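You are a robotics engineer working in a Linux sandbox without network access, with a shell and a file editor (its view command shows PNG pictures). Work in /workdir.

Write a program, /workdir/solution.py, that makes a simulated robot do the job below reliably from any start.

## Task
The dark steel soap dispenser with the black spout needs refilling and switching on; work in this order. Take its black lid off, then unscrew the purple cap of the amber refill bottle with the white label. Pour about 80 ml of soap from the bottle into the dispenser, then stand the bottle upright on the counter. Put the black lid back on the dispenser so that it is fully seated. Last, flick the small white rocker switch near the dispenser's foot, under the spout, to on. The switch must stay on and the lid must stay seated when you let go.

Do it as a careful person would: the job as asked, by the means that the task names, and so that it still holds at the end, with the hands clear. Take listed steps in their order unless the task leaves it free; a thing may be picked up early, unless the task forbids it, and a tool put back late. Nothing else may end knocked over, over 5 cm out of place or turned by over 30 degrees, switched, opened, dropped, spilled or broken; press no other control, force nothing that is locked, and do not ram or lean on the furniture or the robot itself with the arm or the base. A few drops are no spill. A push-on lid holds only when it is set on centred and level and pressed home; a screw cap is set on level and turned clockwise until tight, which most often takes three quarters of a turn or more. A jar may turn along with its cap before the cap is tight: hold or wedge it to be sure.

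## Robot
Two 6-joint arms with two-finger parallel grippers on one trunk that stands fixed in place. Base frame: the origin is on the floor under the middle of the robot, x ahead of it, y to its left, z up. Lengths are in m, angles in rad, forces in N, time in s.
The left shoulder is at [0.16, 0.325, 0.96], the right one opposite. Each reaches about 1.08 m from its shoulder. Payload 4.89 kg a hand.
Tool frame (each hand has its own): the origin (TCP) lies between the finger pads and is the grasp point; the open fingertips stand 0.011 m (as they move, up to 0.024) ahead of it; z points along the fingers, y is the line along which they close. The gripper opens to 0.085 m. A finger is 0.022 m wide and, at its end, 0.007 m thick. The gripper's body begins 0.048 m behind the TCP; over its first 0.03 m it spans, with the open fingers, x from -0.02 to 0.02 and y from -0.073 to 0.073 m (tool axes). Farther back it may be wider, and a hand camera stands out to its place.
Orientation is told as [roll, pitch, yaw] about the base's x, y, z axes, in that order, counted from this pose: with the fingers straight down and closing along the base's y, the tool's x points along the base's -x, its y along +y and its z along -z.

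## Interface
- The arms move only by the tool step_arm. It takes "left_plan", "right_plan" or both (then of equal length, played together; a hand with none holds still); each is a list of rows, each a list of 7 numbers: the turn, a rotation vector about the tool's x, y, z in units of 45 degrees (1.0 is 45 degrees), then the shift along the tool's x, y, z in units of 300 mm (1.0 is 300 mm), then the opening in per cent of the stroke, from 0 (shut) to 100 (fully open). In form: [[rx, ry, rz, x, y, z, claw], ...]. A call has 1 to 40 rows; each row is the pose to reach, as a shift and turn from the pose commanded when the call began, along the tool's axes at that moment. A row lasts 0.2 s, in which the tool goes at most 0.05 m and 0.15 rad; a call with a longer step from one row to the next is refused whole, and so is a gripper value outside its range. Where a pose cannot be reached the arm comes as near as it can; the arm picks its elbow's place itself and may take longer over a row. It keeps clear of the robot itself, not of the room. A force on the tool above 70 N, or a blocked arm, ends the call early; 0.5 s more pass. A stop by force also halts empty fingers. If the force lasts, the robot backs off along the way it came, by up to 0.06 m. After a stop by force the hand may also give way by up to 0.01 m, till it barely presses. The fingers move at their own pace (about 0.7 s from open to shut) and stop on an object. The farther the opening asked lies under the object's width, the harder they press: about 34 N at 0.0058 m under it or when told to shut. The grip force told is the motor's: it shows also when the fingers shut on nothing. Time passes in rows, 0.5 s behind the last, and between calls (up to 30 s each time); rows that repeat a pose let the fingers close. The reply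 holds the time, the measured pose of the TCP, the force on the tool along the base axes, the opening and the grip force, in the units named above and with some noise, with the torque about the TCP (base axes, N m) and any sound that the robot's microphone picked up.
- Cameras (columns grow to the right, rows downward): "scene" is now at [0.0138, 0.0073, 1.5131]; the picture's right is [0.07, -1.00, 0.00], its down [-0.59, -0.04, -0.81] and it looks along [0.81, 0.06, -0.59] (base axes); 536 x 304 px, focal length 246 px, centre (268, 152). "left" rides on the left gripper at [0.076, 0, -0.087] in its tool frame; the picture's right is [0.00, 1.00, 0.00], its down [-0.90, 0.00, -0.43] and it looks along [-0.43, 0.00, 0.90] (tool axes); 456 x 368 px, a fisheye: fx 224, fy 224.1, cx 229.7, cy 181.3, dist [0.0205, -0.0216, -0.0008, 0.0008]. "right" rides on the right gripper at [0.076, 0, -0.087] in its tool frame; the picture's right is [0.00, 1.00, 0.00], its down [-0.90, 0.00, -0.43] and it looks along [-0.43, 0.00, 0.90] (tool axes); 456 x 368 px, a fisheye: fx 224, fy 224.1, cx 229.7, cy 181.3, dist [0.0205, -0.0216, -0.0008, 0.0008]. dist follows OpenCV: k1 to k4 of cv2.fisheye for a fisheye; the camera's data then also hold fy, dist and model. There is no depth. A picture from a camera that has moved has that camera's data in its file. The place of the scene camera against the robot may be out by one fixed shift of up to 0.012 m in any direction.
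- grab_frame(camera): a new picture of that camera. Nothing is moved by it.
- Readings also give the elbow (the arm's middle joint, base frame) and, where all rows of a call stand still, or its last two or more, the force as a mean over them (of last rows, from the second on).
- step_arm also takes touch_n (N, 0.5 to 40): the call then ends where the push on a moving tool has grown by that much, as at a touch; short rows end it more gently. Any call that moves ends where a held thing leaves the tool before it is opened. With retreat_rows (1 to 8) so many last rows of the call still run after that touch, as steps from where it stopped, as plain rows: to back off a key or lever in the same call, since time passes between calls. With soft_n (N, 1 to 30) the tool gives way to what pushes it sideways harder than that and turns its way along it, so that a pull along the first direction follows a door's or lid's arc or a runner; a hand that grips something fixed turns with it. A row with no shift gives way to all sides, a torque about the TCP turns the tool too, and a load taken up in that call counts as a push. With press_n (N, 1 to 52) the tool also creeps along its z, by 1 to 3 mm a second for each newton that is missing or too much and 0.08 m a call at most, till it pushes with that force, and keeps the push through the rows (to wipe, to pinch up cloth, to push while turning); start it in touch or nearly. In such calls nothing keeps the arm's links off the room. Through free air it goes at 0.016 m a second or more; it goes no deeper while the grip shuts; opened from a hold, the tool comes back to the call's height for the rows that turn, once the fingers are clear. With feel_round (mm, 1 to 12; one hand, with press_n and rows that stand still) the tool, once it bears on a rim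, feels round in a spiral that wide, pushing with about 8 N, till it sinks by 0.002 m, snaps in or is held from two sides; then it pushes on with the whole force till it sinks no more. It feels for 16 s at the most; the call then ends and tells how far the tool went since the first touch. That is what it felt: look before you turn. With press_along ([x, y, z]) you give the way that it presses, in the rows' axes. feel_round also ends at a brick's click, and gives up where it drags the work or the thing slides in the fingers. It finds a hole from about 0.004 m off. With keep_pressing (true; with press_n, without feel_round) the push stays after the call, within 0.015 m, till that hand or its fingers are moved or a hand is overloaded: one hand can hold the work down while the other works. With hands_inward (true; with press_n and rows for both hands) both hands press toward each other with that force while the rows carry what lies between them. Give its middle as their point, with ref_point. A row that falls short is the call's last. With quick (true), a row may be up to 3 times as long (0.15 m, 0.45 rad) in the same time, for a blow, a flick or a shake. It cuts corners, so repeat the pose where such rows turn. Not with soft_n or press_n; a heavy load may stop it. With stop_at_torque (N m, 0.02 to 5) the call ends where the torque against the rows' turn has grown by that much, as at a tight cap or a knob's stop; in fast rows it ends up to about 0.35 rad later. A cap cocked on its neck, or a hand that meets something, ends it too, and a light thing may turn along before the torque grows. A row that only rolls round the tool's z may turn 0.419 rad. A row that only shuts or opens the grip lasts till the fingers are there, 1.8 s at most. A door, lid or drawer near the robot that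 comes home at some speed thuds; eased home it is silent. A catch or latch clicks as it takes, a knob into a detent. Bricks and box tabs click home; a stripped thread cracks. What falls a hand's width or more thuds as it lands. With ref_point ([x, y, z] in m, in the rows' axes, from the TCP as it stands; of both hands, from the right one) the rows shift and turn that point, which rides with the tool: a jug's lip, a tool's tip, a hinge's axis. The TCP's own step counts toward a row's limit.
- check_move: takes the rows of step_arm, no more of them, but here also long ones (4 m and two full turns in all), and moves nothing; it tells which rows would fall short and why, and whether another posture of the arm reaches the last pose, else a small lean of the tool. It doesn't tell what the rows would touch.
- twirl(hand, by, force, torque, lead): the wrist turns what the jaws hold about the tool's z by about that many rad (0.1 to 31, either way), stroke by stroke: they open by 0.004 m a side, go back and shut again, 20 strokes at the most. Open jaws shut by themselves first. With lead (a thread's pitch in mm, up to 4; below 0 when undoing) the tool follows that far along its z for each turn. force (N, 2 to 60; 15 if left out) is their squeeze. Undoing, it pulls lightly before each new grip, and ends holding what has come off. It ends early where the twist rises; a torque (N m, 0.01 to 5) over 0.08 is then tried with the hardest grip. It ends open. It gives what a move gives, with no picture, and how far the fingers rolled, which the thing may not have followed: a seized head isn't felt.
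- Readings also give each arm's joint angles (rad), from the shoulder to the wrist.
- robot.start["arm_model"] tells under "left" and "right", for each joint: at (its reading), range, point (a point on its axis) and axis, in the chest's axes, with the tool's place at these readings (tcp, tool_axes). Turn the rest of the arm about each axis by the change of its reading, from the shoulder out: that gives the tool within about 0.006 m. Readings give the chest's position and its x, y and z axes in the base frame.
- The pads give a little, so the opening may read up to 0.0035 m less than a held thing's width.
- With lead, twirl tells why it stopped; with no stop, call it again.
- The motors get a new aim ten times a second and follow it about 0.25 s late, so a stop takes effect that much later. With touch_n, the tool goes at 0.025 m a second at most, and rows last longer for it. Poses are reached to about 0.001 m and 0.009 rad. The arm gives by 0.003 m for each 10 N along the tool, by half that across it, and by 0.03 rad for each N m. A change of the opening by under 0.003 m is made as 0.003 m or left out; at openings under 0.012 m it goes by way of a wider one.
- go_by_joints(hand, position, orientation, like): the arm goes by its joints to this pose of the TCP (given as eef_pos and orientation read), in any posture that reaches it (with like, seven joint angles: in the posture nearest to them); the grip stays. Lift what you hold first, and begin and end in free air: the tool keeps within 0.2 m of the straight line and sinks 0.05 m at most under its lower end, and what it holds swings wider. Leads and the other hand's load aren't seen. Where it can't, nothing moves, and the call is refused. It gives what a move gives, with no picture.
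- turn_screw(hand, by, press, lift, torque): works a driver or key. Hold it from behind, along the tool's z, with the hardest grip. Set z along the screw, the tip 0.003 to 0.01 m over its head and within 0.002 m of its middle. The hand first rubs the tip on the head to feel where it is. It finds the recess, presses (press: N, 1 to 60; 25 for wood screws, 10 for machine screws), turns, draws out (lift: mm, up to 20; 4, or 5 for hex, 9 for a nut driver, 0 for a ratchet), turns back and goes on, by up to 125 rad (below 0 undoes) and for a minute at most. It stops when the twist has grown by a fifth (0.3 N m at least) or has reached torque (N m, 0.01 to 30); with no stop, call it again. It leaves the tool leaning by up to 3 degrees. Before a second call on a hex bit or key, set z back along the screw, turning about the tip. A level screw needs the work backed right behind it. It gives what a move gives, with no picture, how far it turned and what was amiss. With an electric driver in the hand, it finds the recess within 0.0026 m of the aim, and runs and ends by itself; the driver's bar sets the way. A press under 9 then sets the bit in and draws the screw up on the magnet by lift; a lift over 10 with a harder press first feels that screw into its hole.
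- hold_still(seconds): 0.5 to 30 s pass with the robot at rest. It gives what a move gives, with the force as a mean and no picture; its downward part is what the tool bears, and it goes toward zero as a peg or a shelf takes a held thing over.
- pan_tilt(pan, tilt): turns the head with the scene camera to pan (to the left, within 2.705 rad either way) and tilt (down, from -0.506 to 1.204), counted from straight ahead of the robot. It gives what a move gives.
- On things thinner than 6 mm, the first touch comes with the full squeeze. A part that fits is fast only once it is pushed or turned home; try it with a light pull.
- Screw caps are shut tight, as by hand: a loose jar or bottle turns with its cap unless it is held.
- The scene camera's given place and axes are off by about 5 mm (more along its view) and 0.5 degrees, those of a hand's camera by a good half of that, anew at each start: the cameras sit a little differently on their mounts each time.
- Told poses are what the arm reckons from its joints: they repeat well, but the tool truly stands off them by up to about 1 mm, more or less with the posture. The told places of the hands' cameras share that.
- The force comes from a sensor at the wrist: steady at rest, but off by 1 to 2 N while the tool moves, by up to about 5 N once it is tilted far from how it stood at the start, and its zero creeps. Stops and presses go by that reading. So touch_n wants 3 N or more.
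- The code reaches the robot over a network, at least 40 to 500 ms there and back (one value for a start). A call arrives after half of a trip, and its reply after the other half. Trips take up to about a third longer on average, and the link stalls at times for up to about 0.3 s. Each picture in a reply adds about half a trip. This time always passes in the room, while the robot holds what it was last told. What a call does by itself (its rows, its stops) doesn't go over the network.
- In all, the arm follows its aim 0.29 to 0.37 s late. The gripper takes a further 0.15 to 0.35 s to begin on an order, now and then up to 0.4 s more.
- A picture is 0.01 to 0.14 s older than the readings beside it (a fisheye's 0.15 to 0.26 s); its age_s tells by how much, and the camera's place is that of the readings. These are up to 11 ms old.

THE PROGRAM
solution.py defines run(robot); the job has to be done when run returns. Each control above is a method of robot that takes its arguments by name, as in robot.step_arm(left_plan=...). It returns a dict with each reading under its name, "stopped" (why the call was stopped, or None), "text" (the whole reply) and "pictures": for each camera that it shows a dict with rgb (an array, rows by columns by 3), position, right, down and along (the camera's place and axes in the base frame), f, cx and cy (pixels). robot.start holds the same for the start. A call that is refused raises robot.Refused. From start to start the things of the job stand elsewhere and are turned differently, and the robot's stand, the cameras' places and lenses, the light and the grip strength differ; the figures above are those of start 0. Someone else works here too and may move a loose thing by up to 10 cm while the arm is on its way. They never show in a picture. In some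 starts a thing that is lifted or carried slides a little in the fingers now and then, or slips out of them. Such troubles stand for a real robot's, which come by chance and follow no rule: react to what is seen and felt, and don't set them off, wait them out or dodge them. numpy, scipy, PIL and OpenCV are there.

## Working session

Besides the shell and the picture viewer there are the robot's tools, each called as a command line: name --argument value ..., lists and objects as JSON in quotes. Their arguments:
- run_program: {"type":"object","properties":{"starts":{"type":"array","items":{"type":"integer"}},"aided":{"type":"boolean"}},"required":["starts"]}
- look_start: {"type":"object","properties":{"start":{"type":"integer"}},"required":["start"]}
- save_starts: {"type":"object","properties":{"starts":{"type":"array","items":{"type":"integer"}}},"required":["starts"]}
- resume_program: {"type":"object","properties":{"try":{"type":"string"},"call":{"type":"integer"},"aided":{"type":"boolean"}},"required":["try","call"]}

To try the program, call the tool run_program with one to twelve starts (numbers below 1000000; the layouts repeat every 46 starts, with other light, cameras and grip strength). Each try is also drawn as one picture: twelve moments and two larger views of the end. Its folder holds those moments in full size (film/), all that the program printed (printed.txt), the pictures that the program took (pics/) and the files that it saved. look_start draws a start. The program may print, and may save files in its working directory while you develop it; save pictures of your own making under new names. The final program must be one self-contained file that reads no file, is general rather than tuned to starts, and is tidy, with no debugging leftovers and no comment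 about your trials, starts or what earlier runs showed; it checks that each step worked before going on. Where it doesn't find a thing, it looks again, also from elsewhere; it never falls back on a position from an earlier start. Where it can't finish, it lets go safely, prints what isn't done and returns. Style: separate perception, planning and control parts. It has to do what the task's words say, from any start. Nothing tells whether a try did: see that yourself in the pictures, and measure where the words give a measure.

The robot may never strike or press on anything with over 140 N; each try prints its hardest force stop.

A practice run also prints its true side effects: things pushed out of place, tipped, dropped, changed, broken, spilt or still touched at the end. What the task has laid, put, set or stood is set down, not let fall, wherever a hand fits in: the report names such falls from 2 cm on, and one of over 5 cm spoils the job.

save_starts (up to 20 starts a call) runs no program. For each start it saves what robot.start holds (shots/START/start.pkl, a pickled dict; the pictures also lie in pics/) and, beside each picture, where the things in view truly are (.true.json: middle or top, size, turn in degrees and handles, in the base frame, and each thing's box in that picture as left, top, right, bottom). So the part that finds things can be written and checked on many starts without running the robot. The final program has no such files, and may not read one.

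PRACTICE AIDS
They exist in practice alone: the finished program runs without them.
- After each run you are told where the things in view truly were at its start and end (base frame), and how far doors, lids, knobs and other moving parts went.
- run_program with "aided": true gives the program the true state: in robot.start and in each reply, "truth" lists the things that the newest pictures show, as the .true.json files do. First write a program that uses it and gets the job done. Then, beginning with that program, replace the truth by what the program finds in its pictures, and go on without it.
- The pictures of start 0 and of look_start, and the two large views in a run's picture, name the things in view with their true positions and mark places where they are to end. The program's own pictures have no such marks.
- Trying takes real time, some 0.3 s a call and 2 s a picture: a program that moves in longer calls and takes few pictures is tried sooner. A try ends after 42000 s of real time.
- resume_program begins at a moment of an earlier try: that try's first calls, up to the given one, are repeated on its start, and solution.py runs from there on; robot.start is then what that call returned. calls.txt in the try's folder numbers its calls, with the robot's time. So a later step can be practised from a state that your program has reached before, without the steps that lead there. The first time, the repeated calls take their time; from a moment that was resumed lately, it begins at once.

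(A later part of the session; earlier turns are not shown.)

```bash
cd /workdir; sed -n 1,450p solution.py
```

```text
"""Refill the soap dispenser and switch it on.

The right hand works from the side: it steadies the dispenser, pours, and flicks the switch.
The left hand works from above: it handles the lid and the cap, and holds or turns the dispenser.

Parts: geometry, perception (pictures to poses), planning (poses to collision-free motions),
control (motions to robot calls), and the job that ties them together.
"""

import contextlib
import itertools
import re
from dataclasses import dataclass, field, replace
from functools import cached_property

import cv2
import numpy as np
from scipy import ndimage
from scipy.spatial import ConvexHull
from scipy.spatial.distance import cdist
from scipy.spatial.transform import Rotation

# ======================================================================================
# Geometry
# ======================================================================================

UP = np.array([0.0, 0.0, 1.0])
FINGERS_DOWN = np.diag([-1.0, 1.0, -1.0])
deg = np.radians


def unit(vectors):
    vectors = np.asarray(vectors, float)
    return vectors / (np.linalg.norm(vectors, axis=-1, keepdims=True) + 1e-15)


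def wrap(angle):
    return (angle + np.pi) % (2 * np.pi) - np.pi


def heading(azimuth):
    return np.array([np.cos(azimuth), np.sin(azimuth), 0.0])


def azimuth_of(vector):
    return np.arctan2(vector[1], vector[0])


def turn(vector):
    """Rotation matrix of a rotation vector."""
    return cv2.Rodrigues(np.asarray(vector, float))[0]


def turn_vector(matrix):
    return Rotation.from_matrix(matrix).as_rotvec()


def axes_along(z, x):
    """Right-handed axes with the given z, and with x as near the given one as can be."""
    z = unit(z)
    x = unit(x - z * (z @ x))
    return np.column_stack([x, np.cross(z, x), z])


@dataclass(frozen=True, eq=False)
class Pose:
    at: np.ndarray
    axes: np.ndarray = field(default_factory=lambda: np.eye(3))

    @staticmethod
    def standing(at, yaw=0.0):
        return Pose(np.asarray(at, float), turn(UP * yaw))

    @property
    def yaw(self):
        return azimuth_of(self.axes[:, 0])

    @property
    def lean(self):
        return np.arccos(np.clip(self.axes[2, 2], -1, 1))

    def point(self, local):
        return np.asarray(local, float) @ self.axes.T + self.at

    def local(self, points):
        return (np.asarray(points, float) - self.at) @ self.axes

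    def __matmul__(self, other):
        return Pose(self.point(other.at), self.axes @ other.axes)

    def inverse(self):
        return Pose(-self.at @ self.axes, self.axes.T)

    def shifted(self, shift):
        return Pose(self.at + shift, self.axes)

    def raised(self, height):
        return self.shifted(UP * height)

    def backed(self, distance):
        return self.shifted(-distance * self.axes[:, 2])

    def turned(self, vector, about=None):
        about = self.at if about is None else about
        return Pose(about + turn(vector) @ (self.at - about), turn(vector) @ self.axes)

    def gap_to(self, other):
        """Distance and angle to another pose."""
        cosine = (np.trace(self.axes.T @ other.axes) - 1) / 2
        return np.linalg.norm(other.at - self.at), np.arccos(np.clip(cosine, -1, 1))

    def line_to(self, goal, stride=0.04, swing=0.13):
        """Evenly spaced poses up to and including the goal."""
        rotation = turn_vector(self.axes.T @ goal.axes)
        count = max(1, int(np.ceil(max(np.linalg.norm(goal.at - self.at) / stride, np.linalg.norm(rotation) / swing))))
        return [Pose(self.at + (goal.at - self.at) * part, self.axes @ turn(rotation * part))
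                for part in np.arange(1, count + 1) / count]


# ======================================================================================
# Perception: shapes
# ======================================================================================

class Solid:
    """The convex hull of some points, rounded outward. `shade` is +1 for a part that is darker
    than what lies round it, -1 for a brighter one, and 0 where it may be either."""

    def __init__(self, core, rounding, shade=0):
        self.core, self.rounding, self.shade = np.asarray(core, float), rounding, shade
        planes = np.unique(ConvexHull(self.core).equations.round(5), axis=0)
        self.normals, self.offsets = planes[:, :3], planes[:, 3] - rounding

    @staticmethod
    def box(x, y, z, rounding, shade=0):
        spans = [(min(span) + rounding, max(span) - rounding) for span in (x, y, z)]
        return Solid(list(itertools.product(*spans)), rounding, shade)

    @staticmethod
    def drum(radii, z, rounding, shade=0, x=0.0):
        levels = (z[0] + rounding, z[1] - rounding)
        return Solid(np.vstack([ring(np.subtract(radii, rounding), level, x) for level in levels]), rounding, shade)

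    def outline(self, eye, spacing):
        """Points on the silhouette as seen from `eye`, with their outward normals."""
        middle = self.core.mean(axis=0)
        seen = (self.core - eye) @ axes_along(middle - eye, np.array([0.48, 0.6, 0.64]))
        flat = 1000 * seen[:, :2] / np.maximum(seen[:, 2:], 1e-3)
        order = cv2.convexHull(flat.astype(np.float32), returnPoints=False).ravel()
        points, normals = trace(self.core[np.r_[order, order[0]]], eye, spacing, middle)
        return points + self.rounding * normals, normals

    def hides(self, eye, points):
        slope = (points - eye) @ self.normals.T
        reach = -(self.normals @ eye + self.offsets) / np.where(np.abs(slope) < 1e-9, 1e-9, slope)
        enters = np.where(slope <= -1e-9, reach, 0).max(axis=1)
        leaves = np.where(slope > -1e-9, reach, 1).min(axis=1)
        return enters < np.minimum(leaves, 1)


class Crease:
    """A line on a thing's surface; `shade` compares its inner side with its outer one."""

    def __init__(self, corners, shade=0, closed=True):
        self.corners, self.shade = np.vstack([corners, corners[:1]]) if closed else np.array(corners), shade

    def outline(self, eye, spacing):
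        return trace(self.corners, eye, spacing, self.corners.mean(axis=0))

    def hides(self, eye, points):
        return np.zeros(len(points), bool)


class Brow(Crease):
    """The edge of a glossy top face, which shows only above the wall that is turned to the eye."""

    def outline(self, eye, spacing):
        points, normals = super().outline(eye, spacing)
        shown = (unit(points - self.corners.mean(axis=0)) * unit(eye - points)).sum(axis=1) > 0.1
        return points[shown], normals[shown]


def ring(radii, z, x=0.0, count=48):
    angles = np.arange(count) * 2 * np.pi / count
    return np.column_stack([x + radii[0] * np.cos(angles), radii[-1] * np.sin(angles), np.full(count, z)])


def trace(corners, eye, spacing, inside):
    """Samples along a line, evenly spaced as the eye sees it, and normals across the line of sight."""
    sides = np.diff(corners, axis=0)
    across = np.cross(unit(corners[:-1] + sides / 2 - eye), sides)
    ends = np.r_[0, np.cumsum(np.linalg.norm(across, axis=1) + 1e-12)]
    marks = np.arange(spacing / 2, ends[-1], spacing)
    index = np.searchsorted(ends, marks) - 1
    points = corners[index] + sides[index] * ((marks - ends[index]) / np.diff(ends)[index])[:, None]
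    normals = unit(across[index])
    return points, normals * np.sign(((points - inside) * normals).sum(axis=1, keepdims=True))


@dataclass
class Shape:
    """The parts whose outlines are matched, and further ones that only hide them."""
    parts: list
    covers: list = field(default_factory=list)

    def edges(self, pose, eye, spacing=0.004):
        """Visible outline points, their outward normals (both in the base frame) and their shades.
        A dark part shows no edge in front of another dark one."""
        eye = pose.local(eye)
        found = []
        for part in self.parts:
            points, normals = part.outline(eye, spacing)
            probes = points + 0.0005 * normals + 0.002 * unit(eye - points)
            shown = np.ones(len(points), bool)
            for other in self.parts + self.covers:
                if other is not part:
                    both_dark = part.shade > 0 and other.shade > 0 and isinstance(part, Solid)
                    shown &= ~other.hides(eye, eye + (probes - eye) * (10 if both_dark else 1))
            found.append(np.column_stack([points, normals, np.full(len(points), part.shade)])[shown])
        found = np.vstack(found)
        return pose.point(found[:, :3]), found[:, 3:6] @ pose.axes.T, found[:, 6]


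# The dispenser's frame lies on the counter under the middle of its lid, with x along the spout.
BODY_X, BODY_RADIUS, RIM_HEIGHT = 0.003, 0.036, 0.150
LID_RADII, LID_HEIGHT = (0.028, 0.035), 0.014
LID_PROFILE = ((0.0, 0.0), (0.0005, 0.0115), (0.0025, 0.0138))  # (inset, height)
SPOUT_TOP = 0.172
SWITCH_X, SWITCH_Z = 0.045, 0.030
# The bottle's frame lies in the middle of its foot; its profile is given as (radius, height).
BOTTLE_PROFILE = ((0.030, 0.0), (0.033, 0.004), (0.033, 0.115), (0.0324, 0.133), (0.0313, 0.142), (0.0281, 0.150),
                  (0.0125, 0.180))
BOTTLE_RADIUS, MOUTH_HEIGHT = 0.033, 0.198
BOTTLE_FLOOR, ML_PER_METRE = 0.006, 3050.0
# How many millilitres stay in the bottle at a tilt, in degrees.
RETAINED = ((1, 125), (4, 121), (7, 118), (12, 115), (16, 112), (24, 108), (38, 104), (63, 100), (88, 96), (125, 90),
            (220, 85), (320, 80))
CAP_RADIUS, CAP_BOTTOM, CAP_TOP = 0.0169, 0.186, 0.2003


def lid_solid(bottom, shade, upside_down=False):
    return Solid(np.vstack([ring(np.subtract(LID_RADII, inset), bottom + (LID_HEIGHT - z if upside_down else z))
                            for inset, z in LID_PROFILE]), 0.0, shade)


SPOUT = Solid.box((0.031, 0.1074), (-0.0166, 0.0166), (0.1526, 0.1715), 0.004, shade=1)
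SWITCH = Solid.box((0.037, SWITCH_X), (-0.007, 0.007), (SWITCH_Z - 0.010, SWITCH_Z + 0.010), 0.001, shade=-1)
OPEN_DISPENSER = Shape(
    parts=[Solid.drum([0.0354], (0, 0.1495), 0.001, x=BODY_X), SPOUT, SWITCH,
           Solid.box((0.034, 0.041), (-0.0143, 0.0143), (0.118, 0.157), 0.001, shade=1),
           Crease(ring([0.0338], 0.1508, BODY_X), shade=1), Crease(ring([0.0363], 0.1508, BODY_X), shade=-1)],
    covers=[Solid.drum([0.0325], (0.148, 0.1494), 0.0, shade=1, x=BODY_X)])
CLOSED_DISPENSER = Shape(OPEN_DISPENSER.parts + [lid_solid(RIM_HEIGHT, shade=1)], OPEN_DISPENSER.covers)
COLUMN = Shape([Solid.drum([0.035], (0, 0.158), 0.002)])
LID = Shape([lid_solid(0.0, shade=0), Brow(ring(np.subtract(LID_RADII, 0.0013), 0.0113), shade=-1)])
UPTURNED_LID = Shape([lid_solid(0.0, shade=0, upside_down=True), Brow(ring(LID_RADII, LID_HEIGHT), shade=-1)])

BOTTLE_BODY = Solid(np.vstack([ring([radius], z) for radius, z in BOTTLE_PROFILE]), 0.0)
COLLAR = Solid.drum([0.0165], (0.180, 0.1826), 0.0012)
NECK = Solid.drum([0.0134], (0.181, MOUTH_HEIGHT), 0.0003)
CAPPED_BOTTLE = Shape([BOTTLE_BODY, COLLAR, Solid.drum([CAP_RADIUS], (CAP_BOTTOM, CAP_TOP), 0.001)], [NECK])
OPEN_BOTTLE = Shape([BOTTLE_BODY, COLLAR, NECK])
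CAP = Shape([Solid.drum([CAP_RADIUS], (0, CAP_TOP - CAP_BOTTOM), 0.001)])

WIDE_OPEN, FINGER_HALF_WIDTH = 0.085, 0.011
OPEN_FINGERS = Shape([crease for side in (-1, 1) for crease in (
    Crease([(0.0097, side * y, z)
            for y, z in ((0.0451, 0.0101), (0.0505, 0.0101), (0.0505, -0.0249), (0.0451, -0.0249))]),
    Crease([(x, side * 0.0429, z) for x, z in ((0.007, 0.0114), (-0.0109, 0.0114), (-0.0109, -0.02))], closed=False))])


def finger_reach(width):
    """How far the fingertips stand ahead of the TCP at an opening."""
    return 0.024 - 0.057 * (1 - np.sqrt(1 - np.clip((width / 2 - 0.005) / 0.057, -1, 1) ** 2))


def hand_solids(width):
    """Generous solids round the pads, the links and the palm, in the tool's frame."""
    tip, half = finger_reach(width), width / 2
    solids = [Solid.box((-0.03, 0.034), (-0.04, 0.04), (-0.10, -0.06), 0.002)]
    for side in (-1, 1):
        pad = (side * half, side * (half + 0.010))
        solids.append(Solid.box((-0.012, 0.012), pad, (tip - 0.04, tip + 0.001), 0.001))
        links = [(half - 0.001, tip - 0.038), (half + 0.012, tip - 0.028), (half + 0.028, tip - 0.046),
                 (0.068, -0.08), (0.003, -0.08)]
        solids.append(Solid([(x, side * y, z) for x in (-0.018, 0.018) for y, z in links], 0.002))
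    return solids


# ======================================================================================
# Perception: pictures and outline fitting
# ======================================================================================

VIVID = 2.5  # how much more a change of hue counts as an edge than one of brightness


def sample(image, pixels, mode=cv2.INTER_LINEAR):
    """Image values at pixel positions of any shape; zero outside the picture."""
    grid = np.asarray(pixels, np.float32).reshape(-1, 2)
    count = len(grid)
    grid = np.pad(grid, ((0, 256 - count % 256), (0, 0))).reshape(-1, 256, 2)
    values = cv2.remap(image, grid, None, mode).reshape(-1, *image.shape[2:])[:count]
    return values.reshape(np.shape(pixels)[:-1] + image.shape[2:])


class View:
    """One picture with its camera. A hand's view also knows the tool's pose and opening,
    and `mount`, the camera's offset from its told place in the tool's axes."""

    def __init__(self, picture, tool=None, width=None, mount=np.zeros(3)):
        self.rgb = np.asarray(picture["rgb"])
        self.tool, self.width = tool, width
        self.axes = np.column_stack([picture["right"], picture["down"], picture["along"]])
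        self.eye = np.array(picture["position"], float) + (tool.axes @ mount if tool else 0)
        self.focal = np.array([picture["f"], picture.get("fy", picture["f"])])
        self.centre = np.array([picture["cx"], picture["cy"]]) - 0.5
        self.bending = picture["dist"] if picture.get("model") == "fisheye" else None
        self.colour = cv2.GaussianBlur(self.rgb.astype(np.float32), (0, 0), 0.7)
        grey = self.colour.mean(axis=2, keepdims=True)
        self.vivid = grey + VIVID * (self.colour - grey)
        self.light = cv2.GaussianBlur(self.colour.mean(axis=2), (0, 0), 4) + 30
        self.usable = self.find_usable()

    def bend(self, angle):
        square = angle * angle
        k1, k2, k3, k4 = self.bending
        return angle * (1 + square * (k1 + square * (k2 + square * (k3 + square * k4))))

    def project(self, points):
        local = (np.asarray(points, float) - self.eye) @ self.axes
        if self.bending is None:
            return local[..., :2] / np.maximum(local[..., 2:], 1e-3) * self.focal + self.centre
        radial = np.hypot(local[..., :1], local[..., 1:2]) + 1e-12
        angle = np.minimum(np.arctan2(radial, local[..., 2:]), 1.5)
        return local[..., :2] / radial * self.bend(angle) * self.focal + self.centre

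    def find_usable(self):
        """Mask of the pixels inside the lens circle that the camera's own hand does not cover."""
        usable = np.zeros(self.rgb.shape[:2], np.uint8)
        usable[3:-3, 3:-3] = 1
        if self.tool is not None:
            rows, columns = np.indices(usable.shape)
            usable[np.hypot(columns - self.centre[0], rows - self.centre[1]) > 0.51 * usable.shape[1]] = 0
            for solid in hand_solids(self.width):
                self.blank(usable, solid, self.tool)
        return usable

    def blank(self, mask, solid, pose):
        points, _ = solid.outline(pose.local(self.eye), 0.002)
        cv2.fillPoly(mask, [np.round(self.project(pose.point(points))).astype(np.int32)], 0)

    def blank_shape(self, mask, shape, pose):
        for part in shape.parts:
            if isinstance(part, Solid):
                self.blank(mask, part, pose)

    def blank_balls(self, balls):
        for *centre, radius in balls:
            offset = np.array(centre) - self.eye
            if offset @ self.axes[:, 2] > radius:
                rim = Pose(np.array(centre), axes_along(offset, self.axes[:, 0])).point(ring([radius], 0.0, count=16))
                cv2.fillPoly(self.usable, [np.round(self.project(rim)).astype(np.int32)], 0)

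    def sees(self, pixels):
        return sample(self.usable, pixels, cv2.INTER_NEAREST) > 0

    @cached_property
    def edge_maps(self):
        """For eight directions, how much more edge runs across it near each pixel than round about."""
        smooth = cv2.GaussianBlur(self.vivid, (0, 0), 0.7)
        slope_x, slope_y = (cv2.Sobel(smooth, cv2.CV_32F, *order) / 8 for order in ((1, 0), (0, 1)))
        slopes = [np.linalg.norm(slope_x * np.cos(angle) + slope_y * np.sin(angle), axis=2) / self.light
                  for angle in np.arange(8) * np.pi / 8]
        maps = []
        for index, slope in enumerate(slopes):
            clean = np.maximum(slope - 0.7 * slopes[index - 4], 0).astype(np.float32)
            edge = clean / (clean + 0.03)
            maps.append((cv2.GaussianBlur(edge, (0, 0), 1.0) - 0.7 * cv2.GaussianBlur(edge, (0, 0), 6)) * self.usable)
        return np.array(maps)

    def tint(self, plus, minus):
        """How far one colour channel exceeds another, against the brightness."""
        return (self.colour[..., plus] - self.colour[..., minus]) / (self.colour.sum(axis=2) + 40) * self.usable

    def across(self, points, normals):
        """Where outline points lie in the picture, their normals there, and pixels per metre across."""
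        pixels = self.project(points)
        along = unit(self.project(points + 1e-4 * np.cross(normals, unit(points - self.eye))) - pixels)
        outward = np.stack([-along[:, 1], along[:, 0]], axis=-1)
        scale = ((self.project(points + 1e-4 * normals) - pixels) * outward).sum(axis=1) / 1e-4
        return pixels, outward * np.sign(scale)[:, None], np.abs(scale)

    def contrast(self, pixels, outward, shades, offsets):
        """Edge strength at some offsets along each outward normal; the wrong shade counts less."""
        along = np.stack([-outward[:, 1], outward[:, 0]], axis=-1)[:, None]
        spots = pixels[:, None] + outward[:, None] * offsets[None, :, None]
        half = outward[:, None] / 2
        step = sum(sample(self.vivid, spots + along * k + half) - sample(self.vivid, spots + along * k - half)
                   for k in (-1.5, 0, 1.5)) / 3
        strength = np.linalg.norm(step, axis=-1) / (sample(self.light, pixels)[:, None] + 1)
        return strength * np.where(step.sum(axis=-1) * shades[:, None] < 0, 0.25, 1)

    def nearest_edges(self, pixels, outward, shades, reach):
        """Offset to the best edge within `reach` pixels of each point, and how clear it is (0 to 1)."""
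        offsets = np.arange(-reach - 0.25, reach + 0.26, 0.25)
        strength = self.contrast(pixels, outward, shades, offsets)
        before, middle, after = strength[:, :-2], strength[:, 1:-1], strength[:, 2:]
        clarity = np.where((middle >= before) & (middle > after), middle ** 2 / (middle ** 2 + 0.07 ** 2), 0)
        best = (clarity * np.sqrt(np.sqrt(middle)) * np.exp(-0.5 * (offsets[1:-1] / reach) ** 2)).argmax(axis=1)
        pick = np.arange(len(pixels)), best
        curve = np.minimum(before[pick] + after[pick] - 2 * middle[pick], -1e-6)
        return offsets[best + 1] + 0.125 * np.clip((before[pick] - after[pick]) / curve, -1, 1), clarity[pick]


@dataclass
class Match:
    pose: Pose
    score: float  # share of the visible outline that lies on clear edges
    shown: float  # share of the outline that the pictures show


def fit_outline(shape, views, guess, spread, reaches=(6, 4, 3, 2, 2), frame=np.eye(3), masked=True):
    """Moves a shape from `guess` onto the edges in the views. `spread` tells how far it may be off
    in shift and turn along the axes of `frame`."""
    pose, total = guess, np.zeros(6)
    stiffness = np.diag(1 / np.square(spread))
    for reach in reaches:
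        rows, offsets, clarity, count = [], [], [], 0
        for view in views:
            points, normals, shades = shape.edges(pose, view.eye, 0.012 * np.linalg.norm(view.eye - pose.at))
            pixels, outward, scale = view.across(points, normals)
            keep = view.sees(pixels) | (not masked)
            count += len(keep)
            offset, clear = view.nearest_edges(pixels[keep], outward[keep], shades[keep], reach)
            levers = np.hstack([normals @ frame, np.cross(points - pose.at, normals) @ frame])
            rows.append((scale[:, None] * levers)[keep])
            offsets.append(offset)
            clarity.append(clear)
        rows, offsets, clarity = np.vstack(rows), np.concatenate(offsets), np.concatenate(clarity)
        if len(rows) < 12:
            return Match(guess, 0.0, 0.0)
        step = np.zeros(6)
        for slack in (reach, reach / 2, reach / 3, reach / 4):
            weights = 0.5 * clarity / (1 + ((offsets - rows @ step) / slack) ** 2) ** 2
            step = np.linalg.solve(rows.T @ (weights[:, None] * rows) + stiffness,
                                   rows.T @ (weights * offsets) - stiffness @ total)
        total += step
        pose = pose.turned(frame @ step[3:]).shifted(frame @ step[:3])
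    score = np.mean(clarity * np.exp(-0.5 * ((offsets - rows @ step) / 0.8) ** 2))
    return Match(pose, float(score), len(rows) / count)
```

```bash
cd /workdir; sed -n 451,810p solution.py
```

```text
# ======================================================================================
# Perception: finding the things
# ======================================================================================

RED, GREEN, BLUE = 0, 1, 2
FIXED = 1e-5  # the spread of what may not move in a fit
WIDE_FIT = (9, 6, 4, 3, 2, 2)  # pixels that a rough guess is searched round, step by step


def grid_round(middle, reach, step):
    """Places on a level square grid; `reach` is one half-width or one for each of x and y."""
    xs, ys = (np.arange(-round(half / step), round(half / step) + 1) * step for half in np.broadcast_to(reach, 2))
    return np.array([(x, y, 0.0) for x in xs for y in ys]) + middle


def measure_mount(view):
    """Offset of a hand camera from its told place, from how it sees its own open fingers."""
    points, normals, _ = OPEN_FINGERS.edges(view.tool, view.eye, 0.002)
    _, outward, _ = view.across(points, normals)
    shifts = np.array(list(itertools.product(np.arange(-0.008, 0.0081, 0.001), repeat=3)))
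    pixels = view.project(points + (shifts @ view.tool.axes.T)[:, None])
    step = np.linalg.norm(sample(view.colour, pixels + outward) - sample(view.colour, pixels - outward), axis=-1)
    step /= sample(view.light, pixels) + 1
    best = shifts[np.argmax((step / (step + 0.3)).mean(axis=1) - 500 * (shifts ** 2).sum(axis=1))]
    spread = [0.002] * 3 + [FIXED] * 3
    match = fit_outline(OPEN_FINGERS, [view], view.tool @ Pose(best), spread, (3, 2, 1.5), masked=False)
    return -view.tool.local(match.pose.at)


def outline_scores(shape, views, pose, shifts):
    """How well the shape's outline meets edges when it stands at `pose` plus each small shift."""
    total = np.zeros(len(shifts))
    for view in views:
        points, normals, _ = shape.edges(pose, view.eye, 0.008)
        _, outward, _ = view.across(points, normals)
        direction = np.round(np.arctan2(outward[:, 1], outward[:, 0]) * 8 / np.pi).astype(int) % 8
        limit = np.array(view.usable.shape[::-1]) - 1
        pixels = np.clip(np.round(view.project(points + shifts[:, None])).astype(int), 0, limit)
        total += view.edge_maps[direction, pixels[..., 1], pixels[..., 0]].sum(axis=1) / max(len(points), 1)
    return total / len(views)


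def peaks(places, scores, count, apart):
    """The best places, no two of them closer than `apart`."""
    scores, chosen = scores.copy(), []
    while len(chosen) < count and np.isfinite(scores.max()):
        chosen.append(places[np.argmax(scores)])
        scores[np.linalg.norm(places - chosen[-1], axis=1) < apart] = -np.inf
    return chosen


def scan_outline(shape, views, middle, reach, step, yaw=0.0):
    """Outline scores over a region, tile by tile."""
    shifts = grid_round(np.zeros(3), 5 * step, step)
    tiles = grid_round(middle, reach, 11 * step)
    scores = [outline_scores(shape, views, Pose.standing(tile, yaw), shifts) for tile in tiles]
    return (tiles[:, None] + shifts).reshape(-1, 3), np.concatenate(scores)


def colourfulness(views, places, height):
    """Mean colour saturation seen at a height above each place."""
    maps = [cv2.blur(np.ptp(view.colour, axis=2) / (view.colour.sum(axis=2) + 40), (3, 3)) for view in views]
    return np.mean([sample(image, view.project(places + UP * height)) for image, view in zip(maps, views)], axis=0)


def off_bare(counter, places):
    """Which places were not bare counter when it was mapped."""
    return counter.room_at(places) <= 0 if counter else np.zeros(len(places), bool)


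def standing_spread(shift, height, yaw):
    return [shift, shift, height, FIXED, FIXED, yaw]


def search_dispenser(shape, views, middle, reach, counter=None):
    """Looks for a colourless column on the counter, then for the spout round it."""
    step = min(0.006, 0.015 * min(np.linalg.norm(view.eye - middle) for view in views))
    places, scores = scan_outline(COLUMN, views, middle, reach, step)
    scores -= 0.05 * off_bare(counter, places)
    scores -= np.maximum(sum(colourfulness(views, places, height) for height in (0.04, 0.1, 0.14)) / 3 - 0.12, 0)
    shifts = grid_round(np.zeros(3), 0.009, 0.003)
    guesses = []
    for place in peaks(places, scores, 5, 0.025):
        poses = [Pose.standing(place, yaw) for yaw in deg(np.arange(0, 360, 8))]
        table = np.array([outline_scores(shape, views, pose, shifts) for pose in poses])
        which, shift = np.unravel_index(table.argmax(), table.shape)
        guesses.append(poses[which].shifted(shifts[shift]))
    matches = [fit_outline(shape, views, guess, standing_spread(0.01, 0.002, 0.2), (4, 3, 2, 2)) for guess in guesses]
    return max(matches, key=lambda match: match.score)


def bluishness(views, places):
    """How much bluer a lid-sized patch at each place is than the counter all round it."""
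    total = np.zeros(len(places))
    for view in views:
        blue = cv2.blur(view.tint(BLUE, GREEN), (3, 3))
        inside, outside = (sample(blue, view.project(places[:, None] + ring([radius], z, count=8)))
                           for radius, z in ((0.019, LID_HEIGHT), (0.05, 0.0)))
        shown = view.sees(view.project(places + UP * LID_HEIGHT))
        total += shown * np.clip(np.percentile(inside, 20, axis=1) - np.percentile(outside, 70, axis=1), -0.02, 0.03)
    return total / len(views)


def search_lid(shape, views, middle, reach, counter):
    """Looks for a bluish patch on the counter, then for the lid's oval outline there."""
    places = grid_round(middle, reach, 0.006)
    scores = bluishness(views, places) - 0.02 * off_bare(counter, places)
    guesses = [Pose.standing(place, yaw) for place in peaks(places, scores, 4, 0.03) for yaw in deg([0, 60, 120])]
    matches = [fit_outline(shape, views, guess, standing_spread(0.008, 0.001, 0.5), WIDE_FIT) for guess in guesses]
    bluish = bluishness(views, np.array([match.pose.at for match in matches])) > 0
    return matches[np.argmax(bluish * [match.score * np.sqrt(match.shown) for match in matches])]


def bottle_scores(views, places, capped):
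    """How much each place looks like an amber column with a purple top."""
    total = np.zeros(len(places))
    for view in views:
        warmth = np.minimum(view.tint(RED, BLUE), 1.6 * view.tint(GREEN, BLUE))
        amber = cv2.blur(np.clip((warmth - 0.12) / 0.15, 0, 1), (3, 3))
        aside = unit(np.cross(places - view.eye, UP))

        def seen(image, offset, height):
            return sample(image, view.project(places + aside * offset + UP * height))

        inside = [(0, 0.012), (0, 0.168), (-0.022, 0.14), (0.022, 0.14), (-0.024, 0.07), (0.024, 0.07), (0, 0.125)]
        total += np.mean([seen(amber, *spot) for spot in inside], axis=0)
        total -= np.mean([seen(amber, offset, 0.14) for offset in (-0.045, 0.045)], axis=0) / 2
        if capped:
            total += seen(purple_map(view), 0, 0.193) / 2
    return total / len(views)


def purple_map(view):
    purple = np.minimum(view.tint(BLUE, GREEN), 2 * view.tint(RED, GREEN))
    return cv2.blur(np.clip((purple - 0.03) / 0.08, 0, 1), (3, 3))


def is_capped(view, bottle):
    return sample(purple_map(view), view.project(bottle.point(ring([0.008], CAP_TOP - 0.004, count=8)))).mean() > 0.5


def search_cap(shape, views, middle, reach, counter):
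    """Looks for a purple spot on the bare counter."""
    places = grid_round(middle, reach, 0.005)
    scores = np.mean([sample(purple_map(view), view.project(places + UP * 0.008)) for view in views], axis=0)
    scores -= off_bare(counter, places)
    if scores.max() < 0.3:
        return Match(Pose(middle), 0.0, 0.0)
    near_best = np.linalg.norm(places - places[scores.argmax()], axis=1) < 0.03
    guess = Pose(places[near_best & (scores > 0.8 * scores.max())].mean(axis=0))
    return fit_outline(shape, views, guess, standing_spread(0.006, 0.001, FIXED), (6, 4, 3, 2, 2))


def search_bottle(shape, views, middle, reach, counter=None, height_reach=0.0):
    """Looks for the bottle by its colours, also for the level it stands on if `height_reach` allows."""
    for spread, step, rise in ((reach, 0.012, height_reach), (0.018, 0.003, min(height_reach, 0.012))):
        places = np.vstack([grid_round(middle + UP * z, spread, step) for z in np.arange(-rise, rise + 1e-6, step)])
        scores = bottle_scores(views, places, shape is CAPPED_BOTTLE) - 0.1 * off_bare(counter, places)
        middle = places[scores > scores.max() - 0.01].mean(axis=0) if step < 0.01 else places[scores.argmax()]
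    if scores.max() < 0.35:
        return Match(Pose(middle), 0.0, 0.0)
    spread = standing_spread(0.01, 0.01 if height_reach else 0.001, FIXED)
    return fit_outline(shape, views, Pose(middle), spread, WIDE_FIT)


def is_upturned(views, lid):
    """Whether the lid shows the sharp edge of its underside rather than the rounded one of its top."""
    upright, upturned = (fit_outline(shape, views, lid, standing_spread(0.004, 0.001, 0.1), (4, 3, 2, 2))
                         for shape in (LID, UPTURNED_LID))
    return upturned.score > upright.score + 0.05


def fit_held_tall(shape, view, expected, spin):
    """Where a tall thing is between the pads. It may have slid down, and tilted about their line of closing."""
    tool = view.tool
    still = fit_outline(shape, [view], expected, [0.002, 0.001, 0.001, FIXED, FIXED, spin], (6, 4, 3, 2), tool.axes)
    down = tool.axes[:, 1] * tool.axes[2, 1] - UP
    guesses = [expected.turned(tool.axes[:, 1] * tilt, tool.at).shifted(down * drop)
               for drop in (0.0, 0.005, 0.01, 0.016, 0.023) for tilt in (0.0, -0.08, 0.08)]
    slid = [fit_outline(shape, [view], guess, [0.004, 0.001, 0.003, FIXED, 0.02, spin], (10, 6, 4, 3, 2), tool.axes)
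            for guess in guesses]
    return max([still] + slid,
               key=lambda match: match.score + 0.12 * (match is still) - 0.5 * match.pose.gap_to(expected)[1])


def fit_held_flat(shape, view, expected):
    """Where a flat thing is between the pads: where it was grasped, unless it has clearly slid or turned."""
    axis = expected.axes[:, 2]
    still = fit_outline(shape, [view], expected, standing_spread(0.0004, 0.0007, 0.02), (4, 3, 2), expected.axes)
    guesses = [expected.shifted(axis * rise).turned(axis * spin)
               for rise in (-0.008, -0.004, 0.0, 0.004, 0.008) for spin in (-0.2, 0.0, 0.2)]
    slid = [fit_outline(shape, [view], guess, standing_spread(0.0004, 0.002, 0.05), (6, 4, 3, 2), expected.axes)
            for guess in guesses]
    still.pose = expected
    return max([still] + slid,
               key=lambda match: match.score + 0.1 * (match is still) - 0.4 * match.pose.gap_to(expected)[1])


def fit_held(name, shape, view, expected):
    if name in ("lid", "cap"):
        return fit_held_flat(shape, view, expected)
    return fit_held_tall(shape, view, expected, 0.005 if name == "bottle" else 0.05)


def wall_pixels(view, bottle, angles, heights):
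    """Where the bottle's wall lies in a view; the angles count from the side that is turned to the eye."""
    angles = azimuth_of(bottle.local(view.eye)) + angles
    wall = np.broadcast_arrays(0.0315 * np.cos(angles), 0.0315 * np.sin(angles), heights[:, None])
    return view.project(bottle.point(np.stack(wall, axis=-1)))


def is_glass(view, pixels):
    return sample(view.tint(RED, BLUE), pixels) > 0.17


def shows_inside(view, bottle):
    """Whether the label leaves enough of the near wall free to see the soap."""
    pixels = wall_pixels(view, bottle, np.arcsin(np.linspace(-0.85, 0.85, 30)), np.linspace(0.035, 0.09, 8))
    return is_glass(view, pixels).mean() > 0.45


def measure_level(sightings, highest):
    """Height of the soap over the bottle's foot, and its lead in evidence over any other height, from
    (view, bottle pose) pairs. Under the level the far wall looks darker and the near wall redder."""
    heights = np.arange(0.0, highest + 0.005, 0.00025)
    evidence = np.zeros(len(heights))
    for view, bottle in sightings:
        for angles, mix in ((np.linspace(110, 250, 40), [0.5, 0.5, 0.0]), (np.linspace(-50, 50, 20), [-1.5, 1.5, 0.0])):
            pixels = wall_pixels(view, bottle, deg(angles), heights)
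            tone = np.log(sample(view.colour, pixels) + 10) @ np.array(mix)
            step = np.min([np.roll(tone, -span, axis=0) - np.roll(tone, span, axis=0) for span in (5, 12, 24)], axis=0)
            off_label = ndimage.minimum_filter(is_glass(view, pixels), (25, 3))
            evidence += (np.clip(step, -0.25, 0.25) * off_label).sum(axis=1)
    evidence[:12] = evidence[-12:] = 0
    best = evidence.argmax()
    near = slice(max(best - 8, 0), best + 9)
    weights = np.maximum(evidence[near] - 0.6 * evidence[best], 1e-9)
    rival = evidence[np.abs(heights - heights[best]) > 0.004].max()
    return float(np.average(heights[near], weights=weights)), float(evidence[best] - rival)


def patch_sizes(cells):
    """For each marked cell the size of the patch that it belongs to; 0 for the others."""
    patches = ndimage.label(cells, np.ones((3, 3)))[0]
    return np.bincount(patches.ravel())[patches] * cells


class Counter:
    """A map of the counter top: where it is bare, where it ends, and how high the clutter stands."""

    CELL, LOW, TALL = 0.005, 0.045, 0.30  # thin clutter hardly shows, so none is taken for lower than LOW

    def __init__(self, views, level, things):
        """`things` are (shape, pose) pairs of the job's own things, which are left out of the map."""
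        self.level, self.level_readings = level, [level]
        self.corner = np.array([0.35, -0.85, level])
        rows, columns = np.indices((200, 340))
        self.cells = self.corner + self.CELL * np.stack([rows, columns, 0 * rows], axis=-1)
        feet = np.array([pose.at for _, pose in things])
        from_feet = np.linalg.norm(self.cells[:, :, None, :2] - feet[:, :2], axis=-1).min(axis=-1)
        flats = [self.flatten(view, things) for view in views]
        inside = self.behind_edge(flats, feet)
        plains = [self.plain(image, known & inside, from_feet < 0.2) for image, known in flats]
        hidden = ~np.any([known for _, known in flats], axis=0)
        unframed = [plain & self.wide_parts(patch_sizes(known & inside & ~plain) < 6, 0.03)
                    for plain, (_, known) in zip(plains, flats)]
        bare = np.any(unframed, axis=0) | (from_feet < 0.045) | (hidden & (from_feet < 0.12))
        bare = ndimage.binary_opening(ndimage.binary_closing(bare, np.ones((2, 2))), iterations=3)
        bare |= ndimage.binary_dilation(~inside, iterations=5)  # the edge itself gleams
        bare |= (patch_sizes(~bare) < 180) & (from_feet < 0.14)  # shadow or glare
        bare = (self.wide_parts(bare, 0.075) | (bare & (from_feet < 0.09))) & inside
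        bare &= patch_sizes(bare) > bare.sum() / 4
        self.room = ndimage.distance_transform_edt(bare) * self.CELL
        self.top = np.where(inside, np.where(bare, 0.0, np.maximum(self.carve(views, plains), self.LOW)), -0.02)
        self.levels = np.array([-0.001, self.LOW + 0.001, 0.06, 0.09, 0.12, 0.16, 0.2, 0.25, self.TALL + 0.001])
        distances = [ndimage.distance_transform_edt(self.top <= low) for low in np.r_[-0.01, 0.001, self.levels[1:-1]]]
        self.distances = np.dstack(distances).astype(np.float32) * self.CELL

    def note_level(self, level):
        self.level_readings.append(level)
        self.level = float(np.median(self.level_readings))

    def under(self, pose):
        """The pose at the height of the counter's top."""
        return Pose(np.r_[pose.at[:2], self.level], pose.axes)

    def flatten(self, view, things):
        """The view as if from straight above, and the cells that it shows."""
        mask = view.usable.copy()
        for shape, pose in things:
            view.blank_shape(mask, shape, pose)
        pixels = view.project(self.cells)
        return sample(view.colour, pixels), sample(cv2.erode(mask, np.ones((5, 5))), pixels, cv2.INTER_NEAREST) > 0

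    def behind_edge(self, flats, feet):
        """The cells beyond the front edge: the first long straight line between the things and the robot."""
        band = np.abs(self.cells[..., 1] - feet[:, 1].mean()) < 0.35
        steps, weights = [], []
        for image, known in flats:
            step = np.linalg.norm(np.gradient(np.log(image + 30), axis=0), axis=-1)
            steps.append((step / (step + 0.1))[known & band])
            weights.append(self.cells[known & band])
        steps, spots = np.concatenate(steps), np.vstack(weights)

        def profile(direction):
            bins = np.maximum(np.round(spots @ direction / self.CELL).astype(int), 0)
            return np.bincount(bins, steps) / (np.bincount(bins) + 20)

        inward = max(map(heading, deg(np.arange(-20, 21))), key=lambda way: np.square(np.diff(profile(way))).sum())
        lines = profile(inward)[:int(((feet @ inward).min() - 0.03) / self.CELL)]
        self.edge = np.nonzero(lines > 0.55 * lines.max())[0].max() * self.CELL
        return self.cells @ inward > self.edge

    @staticmethod
    def plain(image, known, seed):
        """The cells that have the counter's own colour; glare may brighten it."""
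        if (known & seed).sum() < 50:
            return np.zeros_like(known)
        tone = np.log(image + 15)
        light = tone.mean(axis=-1)
        usual = known & seed & (light <= np.percentile(light[known & seed], 60))
        hue = tone - light[..., None]
        off_hue = np.linalg.norm(hue - np.median(hue[usual], axis=0), axis=-1)
        off_light = light - np.median(light[usual])
        rough = np.hypot(*np.gradient(light))
        return known & (off_hue < 0.085) & (off_light > -0.45) & (off_light < 0.6) & (rough < 0.11)

    def wide_parts(self, cells, radius):
        """Those of some cells that a disc can cover: without the pockets and gaps between clutter."""
        middles = ndimage.distance_transform_edt(cells) * self.CELL > radius
        return ndimage.distance_transform_edt(~middles) * self.CELL <= radius

    def carve(self, views, plains):
        """For each cell, the lowest height over which some view looks past it onto bare counter."""
        top = np.full(self.cells.shape[:2], self.TALL)
        for view, plain in zip(views, plains):
            plain = ndimage.binary_opening(plain, iterations=1).astype(np.uint8)
            for height in np.arange(0.01, min(self.TALL, 0.8 * (view.eye[2] - self.level)), 0.01):
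                stretch = (view.eye[2] - self.level) / (view.eye[2] - self.level - height)
                hits = (view.eye + (self.cells - view.eye) * stretch - self.corner) / self.CELL
                top = np.where(sample(plain, hits[..., 1::-1], cv2.INTER_NEAREST) > 0, np.minimum(top, height), top)
        return ndimage.median_filter(top, 3)

    def look_up(self, table, points):
        cells = np.clip((np.asarray(points)[..., :2] - self.corner[:2]) / self.CELL, 0, np.array(self.top.shape) - 1)
        return sample(table, cells[..., ::-1])

    def room_at(self, points):
        """Distance to the nearest clutter or edge."""
        return self.look_up(self.room, points)

    def distance(self, points):
        """Distances of points in space from the counter's top, and from the clutter on it."""
        above = np.maximum(points[:, 2:] - self.level - self.levels, 0)
        distances = np.hypot(self.look_up(self.distances, points), above)
        return np.array([distances[:, 0], distances[:, 1:].min(axis=1)])


# ======================================================================================
```

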